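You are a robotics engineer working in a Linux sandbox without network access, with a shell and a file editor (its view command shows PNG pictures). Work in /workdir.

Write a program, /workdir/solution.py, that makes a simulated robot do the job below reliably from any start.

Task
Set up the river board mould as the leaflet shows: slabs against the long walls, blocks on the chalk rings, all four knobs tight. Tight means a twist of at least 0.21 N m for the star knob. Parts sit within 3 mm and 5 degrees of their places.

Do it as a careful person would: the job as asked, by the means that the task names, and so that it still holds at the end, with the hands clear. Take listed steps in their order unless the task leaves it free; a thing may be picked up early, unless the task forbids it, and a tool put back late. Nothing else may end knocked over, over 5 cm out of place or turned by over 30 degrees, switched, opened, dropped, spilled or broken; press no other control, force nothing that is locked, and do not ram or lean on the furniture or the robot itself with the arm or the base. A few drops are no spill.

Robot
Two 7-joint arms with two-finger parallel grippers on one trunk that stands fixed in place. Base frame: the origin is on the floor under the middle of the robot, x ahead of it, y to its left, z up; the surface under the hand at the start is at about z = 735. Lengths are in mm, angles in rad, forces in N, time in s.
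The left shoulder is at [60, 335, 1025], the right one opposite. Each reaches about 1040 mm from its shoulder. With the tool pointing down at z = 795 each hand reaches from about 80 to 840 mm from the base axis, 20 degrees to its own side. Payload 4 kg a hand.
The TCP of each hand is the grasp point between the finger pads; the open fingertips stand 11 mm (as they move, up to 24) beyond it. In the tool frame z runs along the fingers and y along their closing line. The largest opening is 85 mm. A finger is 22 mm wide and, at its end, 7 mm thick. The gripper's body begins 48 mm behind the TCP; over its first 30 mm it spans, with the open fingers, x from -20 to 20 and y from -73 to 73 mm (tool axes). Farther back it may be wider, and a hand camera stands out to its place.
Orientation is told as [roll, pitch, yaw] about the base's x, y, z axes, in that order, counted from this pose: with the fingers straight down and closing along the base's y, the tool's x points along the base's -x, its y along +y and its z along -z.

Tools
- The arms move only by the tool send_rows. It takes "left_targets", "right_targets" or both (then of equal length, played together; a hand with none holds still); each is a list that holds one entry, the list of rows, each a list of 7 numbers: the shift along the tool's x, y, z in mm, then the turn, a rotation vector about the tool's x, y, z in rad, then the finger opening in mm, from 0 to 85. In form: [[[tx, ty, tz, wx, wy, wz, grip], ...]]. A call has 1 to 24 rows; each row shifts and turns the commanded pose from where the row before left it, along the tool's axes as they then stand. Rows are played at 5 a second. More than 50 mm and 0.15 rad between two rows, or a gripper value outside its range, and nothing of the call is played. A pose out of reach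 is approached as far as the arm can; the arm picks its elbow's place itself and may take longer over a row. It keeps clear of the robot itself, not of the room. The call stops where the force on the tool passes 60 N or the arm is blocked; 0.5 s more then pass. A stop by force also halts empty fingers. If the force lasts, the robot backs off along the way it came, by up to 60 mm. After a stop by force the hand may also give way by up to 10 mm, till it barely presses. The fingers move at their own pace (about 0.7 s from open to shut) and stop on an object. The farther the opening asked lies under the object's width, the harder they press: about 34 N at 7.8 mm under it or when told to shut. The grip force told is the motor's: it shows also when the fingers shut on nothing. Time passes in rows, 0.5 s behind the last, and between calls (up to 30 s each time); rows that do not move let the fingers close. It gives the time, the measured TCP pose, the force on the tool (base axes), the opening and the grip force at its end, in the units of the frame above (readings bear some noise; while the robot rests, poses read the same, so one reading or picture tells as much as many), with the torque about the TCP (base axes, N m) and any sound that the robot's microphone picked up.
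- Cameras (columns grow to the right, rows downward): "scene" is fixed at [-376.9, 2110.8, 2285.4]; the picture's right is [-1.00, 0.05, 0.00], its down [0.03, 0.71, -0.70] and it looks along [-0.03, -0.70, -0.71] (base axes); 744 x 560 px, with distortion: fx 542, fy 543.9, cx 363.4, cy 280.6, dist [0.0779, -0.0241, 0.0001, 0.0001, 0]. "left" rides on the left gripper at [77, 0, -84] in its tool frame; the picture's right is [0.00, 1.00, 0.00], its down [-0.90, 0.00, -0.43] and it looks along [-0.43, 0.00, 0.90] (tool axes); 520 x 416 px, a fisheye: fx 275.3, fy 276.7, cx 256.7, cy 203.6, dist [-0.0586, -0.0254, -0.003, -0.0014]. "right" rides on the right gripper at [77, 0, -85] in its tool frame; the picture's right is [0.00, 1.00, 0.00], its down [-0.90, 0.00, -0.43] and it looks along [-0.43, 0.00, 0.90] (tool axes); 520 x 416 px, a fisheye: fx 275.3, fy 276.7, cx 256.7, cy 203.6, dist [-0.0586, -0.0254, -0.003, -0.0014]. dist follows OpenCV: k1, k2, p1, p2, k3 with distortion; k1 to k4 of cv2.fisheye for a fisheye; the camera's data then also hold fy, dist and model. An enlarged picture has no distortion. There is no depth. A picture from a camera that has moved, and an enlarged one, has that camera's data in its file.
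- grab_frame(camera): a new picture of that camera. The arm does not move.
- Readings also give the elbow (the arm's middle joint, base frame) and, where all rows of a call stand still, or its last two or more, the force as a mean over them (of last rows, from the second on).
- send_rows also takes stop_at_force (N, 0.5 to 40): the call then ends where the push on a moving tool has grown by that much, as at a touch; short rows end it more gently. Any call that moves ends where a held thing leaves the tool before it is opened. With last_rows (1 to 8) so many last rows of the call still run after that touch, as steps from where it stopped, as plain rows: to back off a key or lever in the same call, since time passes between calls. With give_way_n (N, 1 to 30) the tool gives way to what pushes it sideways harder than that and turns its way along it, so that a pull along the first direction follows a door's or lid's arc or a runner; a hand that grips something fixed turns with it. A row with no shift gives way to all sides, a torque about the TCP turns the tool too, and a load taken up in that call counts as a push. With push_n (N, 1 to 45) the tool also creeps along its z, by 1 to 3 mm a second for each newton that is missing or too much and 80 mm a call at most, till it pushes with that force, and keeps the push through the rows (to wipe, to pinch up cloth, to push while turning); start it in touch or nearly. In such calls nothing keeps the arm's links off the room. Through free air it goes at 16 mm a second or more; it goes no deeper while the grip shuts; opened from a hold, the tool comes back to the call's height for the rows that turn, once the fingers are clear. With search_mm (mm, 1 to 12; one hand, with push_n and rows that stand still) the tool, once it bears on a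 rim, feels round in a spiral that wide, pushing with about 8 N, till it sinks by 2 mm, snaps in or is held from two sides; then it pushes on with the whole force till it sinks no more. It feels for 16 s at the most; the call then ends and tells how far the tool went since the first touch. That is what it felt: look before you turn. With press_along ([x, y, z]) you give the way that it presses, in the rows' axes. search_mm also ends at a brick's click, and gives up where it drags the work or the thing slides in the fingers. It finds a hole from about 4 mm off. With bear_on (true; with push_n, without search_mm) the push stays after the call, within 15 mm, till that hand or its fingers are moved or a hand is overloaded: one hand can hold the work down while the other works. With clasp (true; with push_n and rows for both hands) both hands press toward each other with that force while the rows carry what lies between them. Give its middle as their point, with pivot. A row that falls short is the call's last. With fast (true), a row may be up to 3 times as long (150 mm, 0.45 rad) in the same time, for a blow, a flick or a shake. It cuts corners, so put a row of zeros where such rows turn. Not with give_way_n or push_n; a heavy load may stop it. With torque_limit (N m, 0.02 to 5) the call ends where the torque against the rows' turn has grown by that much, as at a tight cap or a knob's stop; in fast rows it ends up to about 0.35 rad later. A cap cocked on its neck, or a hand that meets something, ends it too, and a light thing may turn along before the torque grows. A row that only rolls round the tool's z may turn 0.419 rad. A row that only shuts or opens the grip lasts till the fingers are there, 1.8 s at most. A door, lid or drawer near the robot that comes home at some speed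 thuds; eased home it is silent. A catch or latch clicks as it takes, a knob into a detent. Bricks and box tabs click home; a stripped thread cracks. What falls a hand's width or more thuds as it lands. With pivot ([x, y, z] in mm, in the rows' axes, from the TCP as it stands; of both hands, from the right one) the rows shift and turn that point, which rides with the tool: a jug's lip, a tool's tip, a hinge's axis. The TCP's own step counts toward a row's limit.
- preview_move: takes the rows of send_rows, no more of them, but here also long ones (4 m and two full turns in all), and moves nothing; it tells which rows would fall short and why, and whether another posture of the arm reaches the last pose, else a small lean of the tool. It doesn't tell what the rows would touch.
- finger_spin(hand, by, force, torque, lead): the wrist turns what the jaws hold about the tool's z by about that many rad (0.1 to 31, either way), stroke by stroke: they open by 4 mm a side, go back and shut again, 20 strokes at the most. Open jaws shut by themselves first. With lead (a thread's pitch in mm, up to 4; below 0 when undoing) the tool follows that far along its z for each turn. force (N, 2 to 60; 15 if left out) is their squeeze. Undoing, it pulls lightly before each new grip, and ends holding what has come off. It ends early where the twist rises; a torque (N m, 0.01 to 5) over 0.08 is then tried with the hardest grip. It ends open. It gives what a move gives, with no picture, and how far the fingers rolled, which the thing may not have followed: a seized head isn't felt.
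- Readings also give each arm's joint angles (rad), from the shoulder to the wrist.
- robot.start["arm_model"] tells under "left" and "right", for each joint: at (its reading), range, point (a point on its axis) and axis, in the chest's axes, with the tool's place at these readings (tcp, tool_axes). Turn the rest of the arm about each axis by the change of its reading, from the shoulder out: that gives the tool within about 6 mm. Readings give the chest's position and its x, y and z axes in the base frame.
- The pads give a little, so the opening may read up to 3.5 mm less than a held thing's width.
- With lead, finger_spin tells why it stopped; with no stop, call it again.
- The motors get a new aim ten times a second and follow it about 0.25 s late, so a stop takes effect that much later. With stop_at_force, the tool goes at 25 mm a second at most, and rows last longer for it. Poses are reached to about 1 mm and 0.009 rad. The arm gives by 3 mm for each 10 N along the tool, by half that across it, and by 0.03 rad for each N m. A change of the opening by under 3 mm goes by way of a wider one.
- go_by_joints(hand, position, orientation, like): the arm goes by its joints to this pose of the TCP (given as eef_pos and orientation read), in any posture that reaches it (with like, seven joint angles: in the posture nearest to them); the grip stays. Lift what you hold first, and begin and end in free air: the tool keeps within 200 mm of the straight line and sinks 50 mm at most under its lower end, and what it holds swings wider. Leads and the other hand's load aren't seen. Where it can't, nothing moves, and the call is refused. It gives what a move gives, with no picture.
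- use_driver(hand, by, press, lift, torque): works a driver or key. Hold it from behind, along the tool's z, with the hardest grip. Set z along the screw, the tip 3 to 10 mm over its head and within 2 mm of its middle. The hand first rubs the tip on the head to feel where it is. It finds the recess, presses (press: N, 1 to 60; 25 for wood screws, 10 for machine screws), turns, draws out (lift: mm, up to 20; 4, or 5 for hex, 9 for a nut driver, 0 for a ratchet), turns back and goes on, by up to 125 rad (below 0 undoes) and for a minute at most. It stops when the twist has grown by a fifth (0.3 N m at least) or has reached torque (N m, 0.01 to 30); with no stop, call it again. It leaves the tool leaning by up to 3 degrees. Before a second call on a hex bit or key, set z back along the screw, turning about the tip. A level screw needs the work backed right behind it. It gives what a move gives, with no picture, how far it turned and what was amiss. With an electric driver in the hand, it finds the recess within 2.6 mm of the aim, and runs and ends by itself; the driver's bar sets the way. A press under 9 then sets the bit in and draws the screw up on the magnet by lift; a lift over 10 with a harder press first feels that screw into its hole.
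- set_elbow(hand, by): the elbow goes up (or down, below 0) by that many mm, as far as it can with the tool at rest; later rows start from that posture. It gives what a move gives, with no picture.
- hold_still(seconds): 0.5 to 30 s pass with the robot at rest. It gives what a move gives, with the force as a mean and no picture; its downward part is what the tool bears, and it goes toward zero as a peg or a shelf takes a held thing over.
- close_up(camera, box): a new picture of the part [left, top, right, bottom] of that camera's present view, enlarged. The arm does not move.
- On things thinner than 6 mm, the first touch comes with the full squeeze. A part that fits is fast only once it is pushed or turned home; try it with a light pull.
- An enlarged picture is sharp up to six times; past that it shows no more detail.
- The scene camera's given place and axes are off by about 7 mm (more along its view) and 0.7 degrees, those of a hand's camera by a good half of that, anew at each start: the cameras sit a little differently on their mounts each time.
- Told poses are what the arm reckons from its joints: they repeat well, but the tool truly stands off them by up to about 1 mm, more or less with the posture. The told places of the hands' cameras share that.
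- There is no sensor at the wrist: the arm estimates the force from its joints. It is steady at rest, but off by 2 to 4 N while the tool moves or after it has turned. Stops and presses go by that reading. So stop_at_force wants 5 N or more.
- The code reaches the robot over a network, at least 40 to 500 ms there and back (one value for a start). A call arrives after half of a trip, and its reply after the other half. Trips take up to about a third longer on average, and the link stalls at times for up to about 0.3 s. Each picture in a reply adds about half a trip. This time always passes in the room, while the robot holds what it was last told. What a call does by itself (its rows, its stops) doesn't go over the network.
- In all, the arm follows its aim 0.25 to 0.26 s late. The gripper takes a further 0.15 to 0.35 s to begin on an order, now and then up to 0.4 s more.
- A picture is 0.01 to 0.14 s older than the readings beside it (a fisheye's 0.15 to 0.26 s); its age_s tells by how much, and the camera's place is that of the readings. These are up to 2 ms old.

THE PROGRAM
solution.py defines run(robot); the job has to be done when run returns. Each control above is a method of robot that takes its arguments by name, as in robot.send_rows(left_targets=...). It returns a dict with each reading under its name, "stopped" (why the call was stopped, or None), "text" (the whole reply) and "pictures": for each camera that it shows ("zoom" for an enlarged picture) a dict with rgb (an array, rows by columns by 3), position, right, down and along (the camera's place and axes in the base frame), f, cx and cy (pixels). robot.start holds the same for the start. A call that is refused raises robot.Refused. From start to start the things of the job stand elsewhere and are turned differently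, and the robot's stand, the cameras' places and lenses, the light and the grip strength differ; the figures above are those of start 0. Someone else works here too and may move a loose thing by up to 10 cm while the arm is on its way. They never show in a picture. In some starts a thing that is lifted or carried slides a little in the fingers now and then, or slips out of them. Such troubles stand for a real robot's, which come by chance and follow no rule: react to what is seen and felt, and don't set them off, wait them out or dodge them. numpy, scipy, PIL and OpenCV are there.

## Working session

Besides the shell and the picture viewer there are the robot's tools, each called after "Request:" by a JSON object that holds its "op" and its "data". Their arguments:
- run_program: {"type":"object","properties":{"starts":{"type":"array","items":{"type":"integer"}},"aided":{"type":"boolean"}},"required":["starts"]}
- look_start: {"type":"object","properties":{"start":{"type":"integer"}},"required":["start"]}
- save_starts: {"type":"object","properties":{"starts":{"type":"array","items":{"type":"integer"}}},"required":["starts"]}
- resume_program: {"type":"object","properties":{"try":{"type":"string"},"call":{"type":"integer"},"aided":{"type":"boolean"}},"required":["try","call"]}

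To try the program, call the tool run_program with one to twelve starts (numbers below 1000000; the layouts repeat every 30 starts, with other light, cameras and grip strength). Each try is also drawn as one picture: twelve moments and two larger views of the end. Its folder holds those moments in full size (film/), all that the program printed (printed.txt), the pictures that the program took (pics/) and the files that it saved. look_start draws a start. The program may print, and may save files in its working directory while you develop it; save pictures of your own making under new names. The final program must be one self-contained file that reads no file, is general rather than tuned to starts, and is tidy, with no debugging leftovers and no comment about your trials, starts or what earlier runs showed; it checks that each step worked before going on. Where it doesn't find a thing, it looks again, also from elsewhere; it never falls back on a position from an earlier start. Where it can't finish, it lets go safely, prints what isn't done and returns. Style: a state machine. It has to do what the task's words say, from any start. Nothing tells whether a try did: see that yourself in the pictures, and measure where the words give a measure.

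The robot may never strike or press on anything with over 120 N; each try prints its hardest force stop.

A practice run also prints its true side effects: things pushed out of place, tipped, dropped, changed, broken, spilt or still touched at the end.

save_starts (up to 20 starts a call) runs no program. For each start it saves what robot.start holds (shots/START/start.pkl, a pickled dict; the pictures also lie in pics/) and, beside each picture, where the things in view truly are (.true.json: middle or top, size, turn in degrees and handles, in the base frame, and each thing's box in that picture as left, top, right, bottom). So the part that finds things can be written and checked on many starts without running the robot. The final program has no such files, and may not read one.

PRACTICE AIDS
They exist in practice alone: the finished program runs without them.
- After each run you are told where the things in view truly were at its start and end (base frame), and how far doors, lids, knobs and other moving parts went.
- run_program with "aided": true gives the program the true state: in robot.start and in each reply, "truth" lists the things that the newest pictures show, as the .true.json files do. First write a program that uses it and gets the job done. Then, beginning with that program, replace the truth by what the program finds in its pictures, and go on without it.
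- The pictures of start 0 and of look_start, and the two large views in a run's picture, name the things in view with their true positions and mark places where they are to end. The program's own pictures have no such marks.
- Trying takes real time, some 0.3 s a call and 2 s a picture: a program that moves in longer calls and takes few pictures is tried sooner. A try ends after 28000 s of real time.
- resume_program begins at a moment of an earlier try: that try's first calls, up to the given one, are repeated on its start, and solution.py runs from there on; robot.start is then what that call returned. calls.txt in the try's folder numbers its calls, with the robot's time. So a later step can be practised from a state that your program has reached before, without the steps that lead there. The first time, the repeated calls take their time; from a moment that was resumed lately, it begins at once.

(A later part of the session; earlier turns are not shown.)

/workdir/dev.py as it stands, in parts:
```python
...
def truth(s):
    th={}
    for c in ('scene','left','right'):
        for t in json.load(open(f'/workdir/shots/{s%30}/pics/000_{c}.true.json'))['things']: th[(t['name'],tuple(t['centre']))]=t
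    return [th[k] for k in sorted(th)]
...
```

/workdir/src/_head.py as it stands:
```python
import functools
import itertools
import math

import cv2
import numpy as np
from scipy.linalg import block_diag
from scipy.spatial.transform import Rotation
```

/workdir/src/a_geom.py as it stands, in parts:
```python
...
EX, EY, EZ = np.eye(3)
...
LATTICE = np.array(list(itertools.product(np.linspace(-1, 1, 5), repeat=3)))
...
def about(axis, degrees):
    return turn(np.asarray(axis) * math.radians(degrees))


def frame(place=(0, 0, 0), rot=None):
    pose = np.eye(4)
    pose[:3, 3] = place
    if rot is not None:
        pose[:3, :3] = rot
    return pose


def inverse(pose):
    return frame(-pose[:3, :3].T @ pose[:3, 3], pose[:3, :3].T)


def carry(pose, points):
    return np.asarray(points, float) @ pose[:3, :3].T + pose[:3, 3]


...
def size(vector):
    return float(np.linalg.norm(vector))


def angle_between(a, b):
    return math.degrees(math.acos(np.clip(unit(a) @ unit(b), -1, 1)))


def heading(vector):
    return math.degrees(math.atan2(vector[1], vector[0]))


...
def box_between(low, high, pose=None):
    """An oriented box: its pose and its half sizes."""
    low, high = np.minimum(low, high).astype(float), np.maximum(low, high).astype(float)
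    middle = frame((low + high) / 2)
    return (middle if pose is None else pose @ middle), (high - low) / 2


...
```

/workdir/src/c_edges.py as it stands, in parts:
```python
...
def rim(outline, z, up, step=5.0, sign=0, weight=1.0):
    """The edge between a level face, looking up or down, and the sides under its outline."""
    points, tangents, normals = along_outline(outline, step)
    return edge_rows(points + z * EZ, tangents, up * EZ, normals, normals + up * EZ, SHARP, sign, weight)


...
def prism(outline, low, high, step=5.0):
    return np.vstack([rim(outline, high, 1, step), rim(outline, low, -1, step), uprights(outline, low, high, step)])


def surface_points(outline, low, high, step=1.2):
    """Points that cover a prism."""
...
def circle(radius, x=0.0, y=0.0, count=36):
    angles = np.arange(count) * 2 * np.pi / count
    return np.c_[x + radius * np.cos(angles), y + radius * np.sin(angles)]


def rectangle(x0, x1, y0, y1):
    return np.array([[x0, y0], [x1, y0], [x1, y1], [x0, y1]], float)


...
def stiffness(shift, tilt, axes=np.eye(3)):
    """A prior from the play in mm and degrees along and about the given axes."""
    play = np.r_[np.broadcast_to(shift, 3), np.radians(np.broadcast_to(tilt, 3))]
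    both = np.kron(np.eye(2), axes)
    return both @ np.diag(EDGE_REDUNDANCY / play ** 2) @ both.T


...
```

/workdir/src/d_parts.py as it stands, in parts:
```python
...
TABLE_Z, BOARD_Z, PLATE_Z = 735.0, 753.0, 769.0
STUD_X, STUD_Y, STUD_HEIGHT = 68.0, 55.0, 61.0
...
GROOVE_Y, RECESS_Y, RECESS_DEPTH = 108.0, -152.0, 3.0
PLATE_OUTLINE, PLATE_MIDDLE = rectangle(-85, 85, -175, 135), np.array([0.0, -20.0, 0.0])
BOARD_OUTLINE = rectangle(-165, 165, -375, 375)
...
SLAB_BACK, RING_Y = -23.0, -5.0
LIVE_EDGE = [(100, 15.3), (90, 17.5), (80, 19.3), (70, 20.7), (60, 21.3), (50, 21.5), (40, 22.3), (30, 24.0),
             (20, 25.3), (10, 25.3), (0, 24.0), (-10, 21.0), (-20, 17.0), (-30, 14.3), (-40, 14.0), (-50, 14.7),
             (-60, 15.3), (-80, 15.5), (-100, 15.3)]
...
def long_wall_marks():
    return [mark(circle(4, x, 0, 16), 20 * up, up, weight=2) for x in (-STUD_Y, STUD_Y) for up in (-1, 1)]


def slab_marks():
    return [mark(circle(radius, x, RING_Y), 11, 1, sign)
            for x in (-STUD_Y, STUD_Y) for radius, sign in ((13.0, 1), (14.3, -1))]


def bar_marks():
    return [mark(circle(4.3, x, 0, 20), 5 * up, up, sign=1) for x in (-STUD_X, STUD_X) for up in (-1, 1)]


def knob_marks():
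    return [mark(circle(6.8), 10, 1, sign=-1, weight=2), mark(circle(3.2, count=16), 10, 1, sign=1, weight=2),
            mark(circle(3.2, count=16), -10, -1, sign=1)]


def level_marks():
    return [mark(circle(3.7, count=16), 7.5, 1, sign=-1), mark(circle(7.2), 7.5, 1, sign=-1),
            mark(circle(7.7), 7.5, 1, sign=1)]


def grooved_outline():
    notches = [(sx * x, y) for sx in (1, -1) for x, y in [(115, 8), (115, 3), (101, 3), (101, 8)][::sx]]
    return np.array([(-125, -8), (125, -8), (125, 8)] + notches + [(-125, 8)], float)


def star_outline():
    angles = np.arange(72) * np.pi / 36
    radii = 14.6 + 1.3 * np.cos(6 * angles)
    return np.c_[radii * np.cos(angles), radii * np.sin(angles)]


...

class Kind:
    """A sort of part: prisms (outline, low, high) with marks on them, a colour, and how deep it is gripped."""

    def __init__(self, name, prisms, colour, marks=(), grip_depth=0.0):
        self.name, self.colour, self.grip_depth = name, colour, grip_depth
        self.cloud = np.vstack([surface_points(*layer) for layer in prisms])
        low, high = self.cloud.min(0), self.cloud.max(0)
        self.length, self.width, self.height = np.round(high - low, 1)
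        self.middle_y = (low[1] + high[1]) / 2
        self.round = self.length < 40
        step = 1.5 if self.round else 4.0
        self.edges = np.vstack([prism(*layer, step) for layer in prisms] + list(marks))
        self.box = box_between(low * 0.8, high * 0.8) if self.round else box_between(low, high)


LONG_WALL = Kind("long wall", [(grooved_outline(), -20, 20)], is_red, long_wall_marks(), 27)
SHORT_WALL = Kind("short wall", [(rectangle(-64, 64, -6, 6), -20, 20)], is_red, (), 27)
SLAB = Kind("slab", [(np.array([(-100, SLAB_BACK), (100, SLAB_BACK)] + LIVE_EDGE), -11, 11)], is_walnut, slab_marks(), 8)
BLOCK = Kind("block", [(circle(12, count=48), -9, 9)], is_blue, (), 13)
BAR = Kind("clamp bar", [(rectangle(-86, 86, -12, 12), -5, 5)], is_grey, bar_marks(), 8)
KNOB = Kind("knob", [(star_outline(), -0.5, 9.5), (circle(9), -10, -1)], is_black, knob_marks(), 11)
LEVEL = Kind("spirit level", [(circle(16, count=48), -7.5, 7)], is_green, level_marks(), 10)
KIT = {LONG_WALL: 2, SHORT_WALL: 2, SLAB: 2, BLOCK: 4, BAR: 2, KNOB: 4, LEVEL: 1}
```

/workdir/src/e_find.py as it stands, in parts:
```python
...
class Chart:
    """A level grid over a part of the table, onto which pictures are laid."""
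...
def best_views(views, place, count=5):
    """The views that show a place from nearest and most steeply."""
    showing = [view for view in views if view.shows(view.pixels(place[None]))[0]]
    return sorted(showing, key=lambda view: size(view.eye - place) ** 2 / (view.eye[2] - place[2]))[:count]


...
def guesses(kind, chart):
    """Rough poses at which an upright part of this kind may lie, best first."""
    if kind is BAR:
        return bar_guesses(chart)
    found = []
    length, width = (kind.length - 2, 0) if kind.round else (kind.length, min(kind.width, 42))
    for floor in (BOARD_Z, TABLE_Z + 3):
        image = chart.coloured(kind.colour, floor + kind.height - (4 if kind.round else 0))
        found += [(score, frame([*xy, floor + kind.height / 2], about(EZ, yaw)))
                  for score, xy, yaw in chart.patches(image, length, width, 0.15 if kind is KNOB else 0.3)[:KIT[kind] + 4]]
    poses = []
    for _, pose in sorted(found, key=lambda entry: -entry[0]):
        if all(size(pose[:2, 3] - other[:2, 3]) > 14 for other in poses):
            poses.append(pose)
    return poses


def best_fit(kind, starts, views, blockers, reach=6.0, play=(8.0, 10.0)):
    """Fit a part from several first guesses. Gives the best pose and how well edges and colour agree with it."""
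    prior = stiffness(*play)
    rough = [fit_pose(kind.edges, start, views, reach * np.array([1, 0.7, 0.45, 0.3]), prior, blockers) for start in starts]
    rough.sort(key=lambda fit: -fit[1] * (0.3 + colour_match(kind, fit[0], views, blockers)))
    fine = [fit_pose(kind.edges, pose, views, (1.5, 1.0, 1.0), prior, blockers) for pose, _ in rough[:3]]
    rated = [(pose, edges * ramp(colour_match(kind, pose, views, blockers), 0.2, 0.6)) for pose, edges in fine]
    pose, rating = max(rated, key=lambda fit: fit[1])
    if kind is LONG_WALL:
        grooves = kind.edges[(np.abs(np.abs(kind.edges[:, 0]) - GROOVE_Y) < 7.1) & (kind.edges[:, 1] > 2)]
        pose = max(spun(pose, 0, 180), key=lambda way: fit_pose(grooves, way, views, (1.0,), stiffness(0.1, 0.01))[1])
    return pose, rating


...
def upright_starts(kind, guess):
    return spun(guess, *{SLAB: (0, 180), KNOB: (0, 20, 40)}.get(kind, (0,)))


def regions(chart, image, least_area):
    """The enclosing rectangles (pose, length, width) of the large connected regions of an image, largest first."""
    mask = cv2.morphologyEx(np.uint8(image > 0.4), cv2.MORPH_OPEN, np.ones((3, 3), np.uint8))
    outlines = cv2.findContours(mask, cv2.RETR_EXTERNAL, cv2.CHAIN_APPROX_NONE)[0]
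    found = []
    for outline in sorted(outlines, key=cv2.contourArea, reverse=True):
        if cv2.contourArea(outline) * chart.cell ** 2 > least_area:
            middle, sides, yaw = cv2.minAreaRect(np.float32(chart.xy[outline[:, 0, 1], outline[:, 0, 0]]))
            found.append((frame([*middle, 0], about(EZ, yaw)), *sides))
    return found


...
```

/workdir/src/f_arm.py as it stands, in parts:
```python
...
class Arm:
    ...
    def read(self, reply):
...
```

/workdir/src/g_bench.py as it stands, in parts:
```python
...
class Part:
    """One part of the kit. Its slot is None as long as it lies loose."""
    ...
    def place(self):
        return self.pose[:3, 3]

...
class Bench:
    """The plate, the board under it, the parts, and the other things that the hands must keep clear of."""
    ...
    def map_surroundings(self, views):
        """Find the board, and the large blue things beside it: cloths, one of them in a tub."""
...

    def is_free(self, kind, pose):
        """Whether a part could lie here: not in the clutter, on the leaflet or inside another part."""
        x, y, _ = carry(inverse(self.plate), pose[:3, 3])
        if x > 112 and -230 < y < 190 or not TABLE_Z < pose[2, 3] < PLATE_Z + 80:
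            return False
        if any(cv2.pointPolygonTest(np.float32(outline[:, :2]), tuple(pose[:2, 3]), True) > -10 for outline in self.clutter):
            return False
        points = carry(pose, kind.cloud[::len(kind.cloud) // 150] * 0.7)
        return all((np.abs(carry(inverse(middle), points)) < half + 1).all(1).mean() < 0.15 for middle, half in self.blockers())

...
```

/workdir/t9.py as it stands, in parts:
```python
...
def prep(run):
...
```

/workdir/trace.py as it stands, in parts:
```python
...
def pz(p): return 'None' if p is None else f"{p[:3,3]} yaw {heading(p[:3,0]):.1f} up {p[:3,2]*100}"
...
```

```bash
cd /workdir && cat x6.py; grep -v view runs/010_start8/out.txt | cut -c1-120 | head -24; grep -c . runs/010_start8/out.txt; tail -2 runs/010_start8/out.txt | cut -c1-100
```

```text
def run(robot):
    arms=[Arm(robot,s) for s in('left','right')]
    V=[View(robot.start['pictures'][a.side],a) for a in arms]
    p,q=spot_plate(V);c=p[:3,3]*[1,1,0];say(pz(p),q)
    L,R=arms
    def park(a): a.move(pointing_down([480,470*a.sign,1000],90*a.sign))
    def byj(a,P,like):
        o=Rotation.from_matrix(P[:3,:3]@TOOL_DOWN).as_euler('xyz')
        try: a.read(robot.go_by_joints(hand=a.side,position=P[:3,3].tolist(),orientation=o.tolist(),like=like));a.aim=a.tool
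        except robot.Refused as e: say('refused',e)
    for a in arms:
        q=list(a.reply[a.side+'_joint angles']);q[6]=1.5
        byj(a,pointing_down([480,470*a.sign,1000],90*a.sign),q)
    for a in arms[::-1]:
        s=a.sign
        for x,y,z,yaw in [(400,300,900,90),(330,300,880,90),(330,300,880,180),(330,300,880,270),(600,300,900,270),(600,300,900,90),(600,0,900,90),(600,0,900,0),(600,0,900,180),(600,0,900,280),(600,0,900,0),(260,0,880,0),(260,0,880,90),(500,-100,900,90)]:
            a.move(pointing_down([x,y*s,z],yaw*s))
        a.read(robot.set_elbow(hand=a.side,by=100));a.wait(10)
        for g in (pointing_down([800,0,900],90*s),pointing_down([500,0,900],90*s)):
            d=inverse(a.aim)@g
            r=robot.preview_move(**{a.side+'_targets':[[[*d[:3,3],*turn_of(d[:3,:3]),85]]]});say({k:v for k,v in r.items() if k!='pictures'})
        park(a)
 #0 0.0 __init__<run<run l [522.9, 147.2, 1002.3] [0.0, -0.002, -0.002] F [0.0, 0.0, 0.0] M [0.0, 0.0, 0.0] gap 85.0 0.1
 #0 0.0 __init__<run<run r [418.7, -191.2, 1098.0] [0.002, -0.002, 0.0] F [0.0, 0.0, 0.0] M [0.0, 0.0, 0.0] gap 85.0 0.1
[675. -75. 769.] yaw 0.0 up [  0.   0. 100.] 0.1902819126844406
 #1 6.1 park<run<run r [319.7, -470.4, 1059.7] [0.002, 0.0, -0.347] F [-0.9, 0.4, 0.6] M [-0.28, -0.09, 0.16] gap 85.0 0
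 #2 8.0 run<run<<module> l [484.8, 195.2, 990.0] [0.0, -0.002, -0.002] F [-0.3, 0.3, -0.7] M [0.01, -0.04, -0.05] gap 85
 #4 10.7 run<run<<module> l [675.0, 195.2, 989.5] [0.002, -0.002, -0.002] F [-1.4, 0.5, -1.5] M [-0.11, -0.13, -0.03] ga
 #6 14.7 run<run<<module> l [604.1, 254.9, 990.2] [-0.002, -0.002, 1.573] F [2.8, -0.4, -3.2] M [-0.2, 0.85, 0.04] gap 8
 #8 18.6 run<run<<module> l [485.0, -34.8, 989.8] [0.002, 0.001, 0.002] F [0.6, 0.8, -1.2] M [-0.04, 0.27, -0.02] gap 85
 #10 21.0 run<run<<module> l [625.4, -84.3, 939.1] [-0.001, -0.002, 0.0] F [-1.7, 1.0, -2.0] M [-0.23, -0.05, -0.07] gap
 #13 26.8 run<run<<module> l [629.5, -84.9, 936.8] [-0.007, -0.012, 0.305] F [-0.3, 1.6, -0.4] M [-0.47, 0.12, 0.05] gap
 #16 34.0 run<run<<module> l [605.1, -114.8, 930.5] [0.0, 0.002, -3.133] F [3.3, 2.9, -2.0] M [-0.84, 1.1, 0.0] gap 85.0
 #19 37.1 run<run<<module> l [611.7, -110.1, 930.8] [0.007, 0.005, -2.871] F [2.8, 3.1, -4.2] M [-0.98, 0.84, 0.05] gap 
 #22 41.1 run<run<<module> l [605.5, 104.7, 989.0] [-0.005, -0.002, -1.574] F [2.6, 1.8, -3.4] M [-0.63, 0.74, 0.01] gap
 #24 46.9 park<run<run l [389.8, 382.3, 1042.5] [0.0, 0.01, 1.403] F [3.8, 1.5, -2.5] M [-0.41, 0.83, -0.06] gap 85.0 0.
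 #25 50.1 park<run<run l [321.4, 470.9, 1059.0] [-0.009, 0.004, 0.354] F [1.2, -0.5, -1.2] M [-0.03, 0.26, -0.03] gap 85
 #26 52.8 run<run<<module> r [484.7, -385.0, 989.8] [0.0, -0.002, 0.0] F [-0.9, -0.5, 0.6] M [-0.04, -0.18, -0.1] gap 85
 #28 55.6 run<run<<module> r [674.3, -385.1, 989.6] [-0.002, -0.002, 0.0] F [-0.6, -0.1, 2.0] M [-0.01, -0.27, 0.05] gap
 #30 59.5 run<run<<module> r [604.7, -445.1, 990.4] [0.0, -0.002, -1.573] F [-1.7, 1.2, -2.3] M [-0.26, -0.23, 0.11] gap
 #32 63.5 run<run<<module> r [484.3, -155.7, 989.9] [0.003, -0.004, -0.003] F [-2.1, 0.1, 0.1] M [-0.07, -0.39, -0.06] g
 #34 66.2 run<run<<module> r [635.0, -103.5, 937.2] [0.003, 0.002, -0.002] F [-1.1, 0.0, 0.0] M [-0.14, -0.18, 0.07] gap
 #37 68.2 run<run<<module> r [640.7, -105.4, 935.9] [0.007, -0.002, -0.373] F [-2.2, 0.6, -0.7] M [-0.28, -0.27, 0.13] g
 #40 71.2 run<run<<module> r [629.3, -95.7, 933.9] [0.01, 0.003, -1.426] F [-1.8, 0.0, -2.3] M [-0.13, -0.38, 0.0] gap 8
 #43 73.1 run<run<<module> r [632.0, -97.4, 933.4] [0.009, 0.01, -1.703] F [-3.3, 1.6, -1.3] M [-0.25, -0.6, 0.09] gap 8
 #46 79.1 run<run<<module> r [604.3, -294.8, 991.0] [-0.002, 0.005, 1.565] F [-3.4, 0.6, -2.0] M [-0.15, -0.5, -0.05] ga
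55
 #49 85.9 park<run<run r [387.5, -427.1, 1045.4] [0.003, 0.0, -1.412] F [-0.9, 0.8, -2.4] M [-0.08, 
 #50 88.2 park<run<run r [318.6, -469.1, 1063.0] [0.0, -0.005, -0.355] F [-0.2, 0.3, 0.6] M [-0.29, 
```

```bash
cd /workdir && python - <<'E'
s=open('src/d_parts.py').read()
a=s.index("class Kind:")
s=s[:a]+'''class Kind:
    """A sort of part: prisms (outline, low, high) with marks on them, and a colour.

    It looks the same after a turn of `period` degrees, and the fingers reach down its sides by one of `depths`.
    """

    def __init__(self, name, prisms, colour, marks, period, depths):
        self.name, self.colour, self.depths = name, colour, depths
        self.spins = range(0, 360, period)
        self.cloud = np.vstack([surface_points(*layer) for layer in prisms])
        low, high = self.cloud.min(0), self.cloud.max(0)
        self.length, self.width, self.height = np.round(high - low, 1)
        self.hull = (low + high) / 2 + LATTICE * (high - low) / 2
        self.round = self.length < 40
        step = 1.5 if self.round else 4.0
        self.edges = np.vstack([prism(*layer, step) for layer in prisms] + list(marks))
        self.box = box_between(low * 0.8, high * 0.8) if self.round else box_between(low, high)

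    def span(self, offset):
        """Where the two pads meet the part when they close across it this far from its middle."""
        across = self.cloud[np.abs(self.cloud[:, 0] - offset) < 11, 1]
        return across.min(), across.max()


LONG_WALL = Kind("long wall", [(grooved_outline(), -20, 20)], is_red, long_wall_marks(), 360, (27,))
SHORT_WALL = Kind("short wall", [(rectangle(-64, 64, -6, 6), -20, 20)], is_red, (), 180, (27,))
SLAB = Kind("slab", [(np.array([(-100, SLAB_BACK), (100, SLAB_BACK)] + LIVE_EDGE), -11, 11)], is_walnut,
            slab_marks(), 360, (14, 8))
BLOCK = Kind("block", [(circle(12, count=48), -9, 9)], is_blue, (), 15, (13,))
BAR = Kind("clamp bar", [(rectangle(-86, 86, -12, 12), -5, 5)], is_grey, bar_marks(), 180, (8,))
KNOB = Kind("knob", [(star_outline(), -0.5, 9.5), (circle(9), -10, -1)], is_black, knob_marks(), 15, (13,))
LEVEL = Kind("spirit level", [(circle(16, count=48), -7.5, 7)], is_green, level_marks(), 15, (10,))
KIT = {LONG_WALL: 2, SHORT_WALL: 2, SLAB: 2, BLOCK: 4, BAR: 2, KNOB: 4, LEVEL: 1}


class Slot:
    """A place that the leaflet shows, in the plate's frame. What guides the part in rises `entry` above it."""

    def __init__(self, name, kind, place, yaw, entry):
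        self.name, self.kind, self.entry = f"{name} {kind.name}".strip(), kind, entry
        self.pose = frame(place, about(EZ, yaw))


SIDES, ENDS = {"near": -1, "far": 1}, {"right": -1, "left": 1}
CORNERS = {f"{side} {end}": (x, y) for side, x in SIDES.items() for end, y in ENDS.items()}
LEAFLET = ([Slot(name, LONG_WALL, (STUD_X * x, 0, 20), 90 * x, STUD_HEIGHT) for name, x in SIDES.items()]
           + [Slot(name, SHORT_WALL, (0, GROOVE_Y * y, 20), 0, 40) for name, y in ENDS.items()]
           + [Slot(name, SLAB, (37 * x, 0, 11), 90 * x, 40) for name, x in SIDES.items()]
           + [Slot(name, BLOCK, (42 * x, STUD_Y * y, 31), 0, 0) for name, (x, y) in CORNERS.items()]
           + [Slot(name, BAR, (0, STUD_Y * y, 45), 0, 21) for name, y in ENDS.items()]
           + [Slot(name, KNOB, (STUD_X * x, STUD_Y * y, 60), 0, 11) for name, (x, y) in CORNERS.items()]
           + [Slot("", LEVEL, (0, RECESS_Y, 7.5 - RECESS_DEPTH), 0, RECESS_DEPTH)])
'''
open('src/d_parts.py','w').write(s)

s=open('src/e_find.py').read()
a=s.index("    poses = []\n    for _, pose in sorted(found");b=s.index("def best_fit")
s=s[:a]+'''    return [pose for _, pose in sorted(found, key=lambda entry: -entry[0])]


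'''+s[b:]
s=s.replace('''def best_fit(kind, starts, views, blockers, reach=6.0, play=(8.0, 10.0)):
    """Fit a part from several first guesses. Gives the best pose and how well edges and colour agree with it."""
    prior = stiffness(*play)
''','''def best_fit(kind, starts, views, blockers, prior, reach=6.0):
    """Fit a part from several first guesses. Gives the best pose and how well edges and colour agree with it."""
''')
s=s.replace('''def regions(''','''def tipped_starts(kind, place):
    """Poses of a round part that lies on its rim."""
    return [frame(place + 15 * EZ, about(EZ, yaw) @ about(EY, tilt) @ about(EZ, spin))
            for yaw in range(0, 360, 30) for tilt in (90, 55) for spin in ((0, 30) if kind is KNOB else (0,))]


def regions(''')
open('src/e_find.py','w').write(s)

s=open('src/g_bench.py').read()
a=s.index("    def is_free(")
s=s[:a]+'''    def is_free(self, kind, pose, *without):
        """Whether a part could lie here: not in the clutter, on the leaflet or inside something else."""
        x, y, _ = carry(inverse(self.plate), pose[:3, 3])
        if x > 112 and -230 < y < 190 or not TABLE_Z < pose[2, 3] < PLATE_Z + 80:
            return False
        if any(cv2.pointPolygonTest(np.float32(outline[:, :2]), tuple(pose[:2, 3]), True) > -10 for outline in self.clutter):
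            return False
        points = carry(pose, kind.cloud[::len(kind.cloud) // 150] * 0.7)
        floors = [box_between([*outline.min(0), -50], [*outline.max(0), -3], top)
                  for outline, top in ((PLATE_OUTLINE, self.plate), (BOARD_OUTLINE, self.board))]
        return all((np.abs(carry(inverse(middle), points)) < half + 1).all(1).mean() < 0.15
                   for middle, half in self.blockers(*without) + floors)

    def locate(self, kind, guess, views, *without):
        """Fit a part near a guess: lying flat, unless it fits clearly better leaning or tipped over."""
        blockers, yaw = self.blockers(*without), about(EZ, heading(guess[:3, 0]))
        flats = [frame([*guess[:2, 3], floor + kind.height / 2], yaw) for floor in (TABLE_Z, BOARD_Z, PLATE_Z)]
        flats = [pose for pose in flats if self.is_free(kind, pose, *without)][:1]
        flat = best_fit(kind, upright_starts(kind, flats[0]), views, blockers, LEVEL_PLAY) if flats else (guess, 0.0)
        starts = upright_starts(kind, guess)
        if kind.round and flat[1] < 0.55 and flats:
            starts += tipped_starts(kind, flats[0][:3, 3] - kind.height / 2 * EZ)
        free = best_fit(kind, starts, views, blockers, stiffness([8, 8, 3], 10))
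        return flat if flat[1] > free[1] - 0.1 else free

    def find(self, kind, chart):
        """Add the parts of a kind that are missing, as far as the chart's views show them."""
        places = []
        for guess in guesses(kind, chart):
            if self.is_free(kind, guess) and all(size(guess[:2, 3] - other[:2, 3]) > 14 for other in places):
                places.append(guess)
        found = [self.locate(kind, guess, best_views(chart.views, guess[:3, 3], 4)) for guess in places[:self.missing(kind) + 4]]
        for pose, rating in sorted(found, key=lambda fit: -fit[1]):
            if self.missing(kind) and rating > (0.3 if kind.round else 0.42) and self.is_free(kind, pose):
                self.parts.append(Part(kind, pose))

    def missing(self, kind):
        return KIT[kind] - sum(part.kind is kind for part in self.parts)


LEVEL_PLAY = stiffness([8.0, 8.0, 0.02], [0.02, 0.02, 10.0])


def outline_at(pose, outline, z=0.0):
    return np.c_[carry(pose, np.c_[outline, np.zeros(len(outline))])[:, :2], np.full(len(outline), pose[2, 3] + z)]


def moved_edges(edges, pose, weight):
    turned = (edges[:, :15].reshape(-1, 5, 3) @ pose[:3, :3].T).reshape(-1, 15)
    return np.hstack([turned[:, :3] + pose[:3, 3], turned[:, 3:], edges[:, 15:] * [1, 1, weight]])


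'''
open('src/g_bench.py','w').write(s)
E
cat > t10.py <<'E'
from t9 import *
import dev
RUNS=RUNS[int(sys.argv[1]):int(sys.argv[2])]
_l=Bench.locate;R=[]
def loc(s,k,*a):
    r=_l(s,k,*a);R.append((k,r));return r
Bench.locate=loc
for run in RUNS:
    R.clear()
    p,views=prep(run);t=time.time();B=Bench(p);B.map_surroundings(views);t1=time.time()
    chart=Chart(views,p[:2,3]-(265,540),p[:2,3]+(200,560),3.0)
    for k in KIT: B.find(k,chart)
    T=truth(int(run.split('start')[1]));o=[]
    for q in B.parts:
        d=min(T,key=lambda t:size(t['centre']-q.place));e=q.place-d['centre']
        if size(e)>50 and q.kind is KNOB and q.tilt<1: continue
        if size(e)>3.5 or abs(d['tilt']%180-q.tilt)>4 or d['tilt']>40: o.append(f"{q.kind.name} {q.place.round()} err {e.round()} tilt {q.tilt:.0f}/{d['tilt']} r{[round(r[1],2) for k,r in R if r[0] is q.pose]}")
    print(run,round(t1-t),round(time.time()-t1),'missing',[k.name for k in KIT if B.missing(k)],*o,sep='; ')
    print('    ',*[k.name[:7]+str(sorted([int(100*r[1]) for kk,r in R if kk is k],reverse=True)[KIT[k]-1:KIT[k]+1]) for k in KIT])
E
(python t10.py 0 5 > a.txt & python t10.py 5 10 > b.txt; wait; cat a.txt b.txt)
```

```text
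009_start1; 3; 21; missing; ['clamp bar']; knob [289.   1. 749.] err [-0. -0.  0.] tilt 86/90 r[np.float64(0.57)]
     long wa[66, 12] short w[75] slab[69] block[67] clamp b[] knob[56, 44] spirit [66]
009_start19; 3; 15; missing; []; spirit level [ 286. -227.  750.] err [-1.  1. -1.] tilt 88/90 r[np.float64(0.78)]
     long wa[64, 31] short w[76] slab[76] block[69] clamp b[73] knob[62, 41] spirit [78]
009_start27; 4; 11; missing; []; clamp bar [556. 317. 740.] err [ 2. -0.  0.] tilt 0/180 r[np.float64(0.78)]
     long wa[68, 29] short w[75, 68] slab[74] block[68] clamp b[77] knob[61] spirit [76]
010_start0; 4; 16; missing; ['clamp bar']; spirit level [339. 135. 750.] err [-2. -0. -1.] tilt 86/90 r[np.float64(0.7)]
     long wa[64, 38] short w[75, 24] slab[65] block[69] clamp b[] knob[61, 33] spirit [69]
010_start2; 3; 13; missing; ['clamp bar']; block [467. 136. 758.] err [-0. -1. -4.] tilt 12/0 r[np.float64(0.77)]; knob [384. 149. 750.] err [-0. -1.  1.] tilt 85/90 r[np.float64(0.63)]
     long wa[63, 22] short w[79, 64] slab[68] block[61] clamp b[67] knob[62, 14] spirit [63]
010_start8; 3; 17; missing; []; short wall [805. 213. 752.] err [ 4. -1. -3.] tilt 3/0 r[np.float64(0.7)]; clamp bar [540. 324. 740.] err [ 3. -1.  0.] tilt 0/0 r[np.float64(0.66)]
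     long wa[62, 49] short w[69, 20] slab[65] block[68] clamp b[65] knob[55, 30] spirit [74]
010_start9; 3; 18; missing; []; spirit level [ 519. -369.  748.] err [-1. -1. -3.] tilt 87/90 r[np.float64(0.75)]
     long wa[57, 44] short w[69] slab[70] block[54] clamp b[64] knob[54, 38] spirit [74]
010_start11; 2; 24; missing; []; knob [335. -38. 748.] err [-1.  0. -0.] tilt 59/57 r[np.float64(0.63)]
     long wa[69, 41] short w[83] slab[57, 27] block[57] clamp b[62] knob[62, 39] spirit [61]
010_start13; 3; 17; missing; []; clamp bar [418. 444. 740.] err [ -2.   4. -11.] tilt 0/10 r[np.float64(0.56)]; spirit level [294.  38. 747.] err [ 1.  2. -4.] tilt 56/47 r[np.float64(0.6)]
     long wa[62, 38] short w[70, 52] slab[73] block[68] clamp b[55] knob[59, 50] spirit [59]
010_start25; 3; 18; missing; []; knob [ 223. -253.  751.] err [-98.  61.  -9.] tilt 91/0 r[np.float64(0.44)]
     long wa[59, 44] short w[68, 54] slab[62] block[54] clamp b[67] knob[43, 42] spirit [63]
```

```bash
cd /workdir && python - <<'E'
s=open('src/g_bench.py').read()
a=s.index("    def is_free(");b=s.index("    def missing(")
s=s[:a]+'''    def floors(self, points):
        """The height of the table, the board or the plate under each of the points."""
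        heights = np.full(len(points), TABLE_Z)
        for outline, top in ((BOARD_OUTLINE, self.board), (PLATE_OUTLINE, self.plate)):
            local = carry(inverse(top), points)[:, :2]
            heights[((local > outline.min(0) + 1) & (local < outline.max(0) - 1)).all(1)] = top[2, 3]
        return heights

    def is_free(self, kind, pose, *without, sunk=4.0):
        """Whether a part could lie here: not in the clutter, on the leaflet, in the board or in another part."""
        x, y, _ = carry(inverse(self.plate), pose[:3, 3])
        if x > 112 and -230 < y < 190 or pose[2, 3] > PLATE_Z + 80:
            return False
        if any(cv2.pointPolygonTest(np.float32(outline[:, :2]), tuple(pose[:2, 3]), True) > -10 for outline in self.clutter):
            return False
        points = carry(pose, kind.cloud[::len(kind.cloud) // 300] * 0.8)
        return (points[:, 2] + sunk < self.floors(points)).mean() < 0.02 and all(
            (np.abs(carry(inverse(middle), points)) < half).all(1).mean() < 0.15 for middle, half in self.blockers(*without))

    def locate(self, kind, guess, views, *without):
        """Fit a part near a guess: lying flat, unless it fits clearly better leaning or tipped over."""
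        blockers = self.blockers(*without)
        foot = np.r_[guess[:2, 3], self.floors(guess[None, :3, 3])]
        level = frame(foot + kind.height / 2 * EZ, about(EZ, heading(guess[:3, 0])))
        flat = best_fit(kind, upright_starts(kind, level), views, blockers, LEVEL_PLAY)
        starts = upright_starts(kind, guess) + (tipped_starts(kind, foot) if kind.round and flat[1] < 0.55 else [])
        free = best_fit(kind, starts, views, blockers, stiffness([8, 8, 3], 10))
        slightly = kind.round and angle_between(free[0][:3, 2], EZ) < 30
        return flat if flat[1] > free[1] - (0.25 if slightly else 0.1) and self.is_free(kind, flat[0], *without) else free

    def find(self, kind, chart):
        """Add the parts of a kind that are missing, as far as the chart's views show them."""
        places = []
        for guess in guesses(kind, chart):
            if self.is_free(kind, guess, sunk=10) and all(size(guess[:2, 3] - other[:2, 3]) > 14 for other in places):
                places.append(guess)
        found = [self.locate(kind, guess, best_views(chart.views, guess[:3, 3], 4)) for guess in places[:self.missing(kind) + 5]]
        for pose, rating in sorted(found, key=lambda fit: -fit[1]):
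            if self.missing(kind) and rating > 0.42 and self.is_free(kind, pose, sunk=8):
                self.parts.append(Part(kind, pose))

'''+s[b:]
open('src/g_bench.py','w').write(s)
E
(python t10.py 0 5 > a.txt & python t10.py 5 10 > b.txt; wait; cat a.txt b.txt| sed 's/np.float64//'); cat > t11.py <<'E'
from t9 import *
p,views=prep('010_start25');B=Bench(p);B.map_surroundings(views)
chart=Chart(views,p[:2,3]-(265,540),p[:2,3]+(200,560),3.0)
for g in guesses(KNOB,chart):
    if B.is_free(KNOB,g,sunk=10):
        r=B.locate(KNOB,g,best_views(views,g[:3,3],4));print(g[:3,3],pz(r[0]),round(r[1],2))
E
python t11.py
```

```text
009_start1; 3; 15; missing; []; knob [289.   1. 749.] err [-0. -0.  0.] tilt 86/90 r[(0.57)]
     long wa[66, 11] short w[75] slab[69] block[68] clamp b[73] knob[56, 44] spirit [66]
009_start19; 3; 16; missing; []; spirit level [ 286. -227.  750.] err [-1.  1. -1.] tilt 88/90 r[(0.78)]
     long wa[64, 31] short w[76] slab[77] block[69] clamp b[74] knob[62, 41] spirit [78]
009_start27; 3; 7; missing; []; clamp bar [556. 317. 740.] err [ 2. -0.  0.] tilt 0/180 r[(0.78)]
     long wa[68, 29] short w[75, 68] slab[74] block[68] clamp b[77] knob[61] spirit [76]
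010_start0; 3; 20; missing; []; spirit level [339. 135. 750.] err [-2. -0. -1.] tilt 86/90 r[(0.7)]
     long wa[64, 38] short w[75, 23] slab[65] block[69] clamp b[75] knob[61, 33] spirit [69]
010_start2; 2; 13; missing; []; clamp bar [610. 327. 754.] err [ 0.  2. -4.] tilt 6/0 r[(0.78)]; knob [384. 149. 750.] err [-0. -1.  1.] tilt 85/90 r[np.float64(0.63)]
     long wa[63, 21] short w[79, 64] slab[68] block[61] clamp b[67] knob[62, 14] spirit [63]
010_start8; 2; 13; missing; []; short wall [805. 213. 752.] err [ 4. -1. -3.] tilt 3/0 r[(0.7)]; clamp bar [540. 324. 740.] err [ 3. -1.  0.] tilt 0/0 r[np.float64(0.66)]
     long wa[62, 49] short w[69, 19] slab[65] block[68] clamp b[65] knob[55, 30] spirit [74]
010_start9; 2; 15; missing; []; spirit level [ 519. -369.  748.] err [-1. -1. -3.] tilt 87/90 r[(0.75)]
     long wa[57, 39] short w[69] slab[70] block[53] clamp b[64] knob[54, 38] spirit [74]
010_start11; 2; 19; missing; []; knob [335. -38. 748.] err [-1.  0. -0.] tilt 59/57 r[(0.63)]
     long wa[69, 41] short w[83] slab[57, 26] block[56] clamp b[62] knob[62, 39] spirit [61]
010_start13; 2; 17; missing; []; clamp bar [420. 442. 748.] err [ 0.  2. -3.] tilt 7/10 r[(0.64)]; spirit level [294.  38. 747.] err [ 1.  2. -4.] tilt 56/47 r[np.float64(0.6)]
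     long wa[62, 38] short w[70, 51] slab[73] block[69] clamp b[64] knob[59, 50] spirit [59]
010_start25; 4; 20; missing; []; knob [ 223. -253.  751.] err [-98.  61.  -9.] tilt 91/0 r[(0.44)]
     long wa[59, 44] short w[68, 54] slab[62] block[54] clamp b[67] knob[43, 42] spirit [63]
[ 286.73 -177.82  762.75] [ 286.97 -177.21  762.73] yaw 15.84 up [  0.  -0. 100.] 0.61
[286.73 -87.82 762.75] [287.87 -86.86 762.73] yaw 2.84 up [  0.   0. 100.] 0.6
[229.73   2.18 747.75] [231.89   3.76 744.75] yaw 31.27 up [  0.  -0. 100.] 0.43
[259.73  89.18 762.75] [260.01  90.39 762.72] yaw 61.58 up [  0.   0. 100.] 0.58
[ 220.73 -372.82  747.75] [ 222.38 -371.81  755.45] yaw -92.77 up [-99.93  -0.27   3.67] 0.35
[ 223.73 -252.82  747.75] [ 222.72 -253.1   751.29] yaw -51.26 up [-99.96   1.49  -2.34] 0.44
[ 220.73 -318.82  747.75] [ 222.16 -318.44  754.09] yaw -94.29 up [-99.95   0.7    3.02] 0.39
[ 220.73 -582.82  762.75] [ 218.73 -585.34  741.61] yaw 178.52 up [-75.37  -2.19  65.69] 0.26
[ 220.73 -360.82  762.75] [ 222.68 -359.93  753.59] yaw -90.07 up [-99.99  -1.29   0.58] 0.34
[ 220.73 -321.82  762.75] [ 221.87 -320.82  753.01] yaw -97.49 up [-99.8    1.28   6.23] 0.39
```

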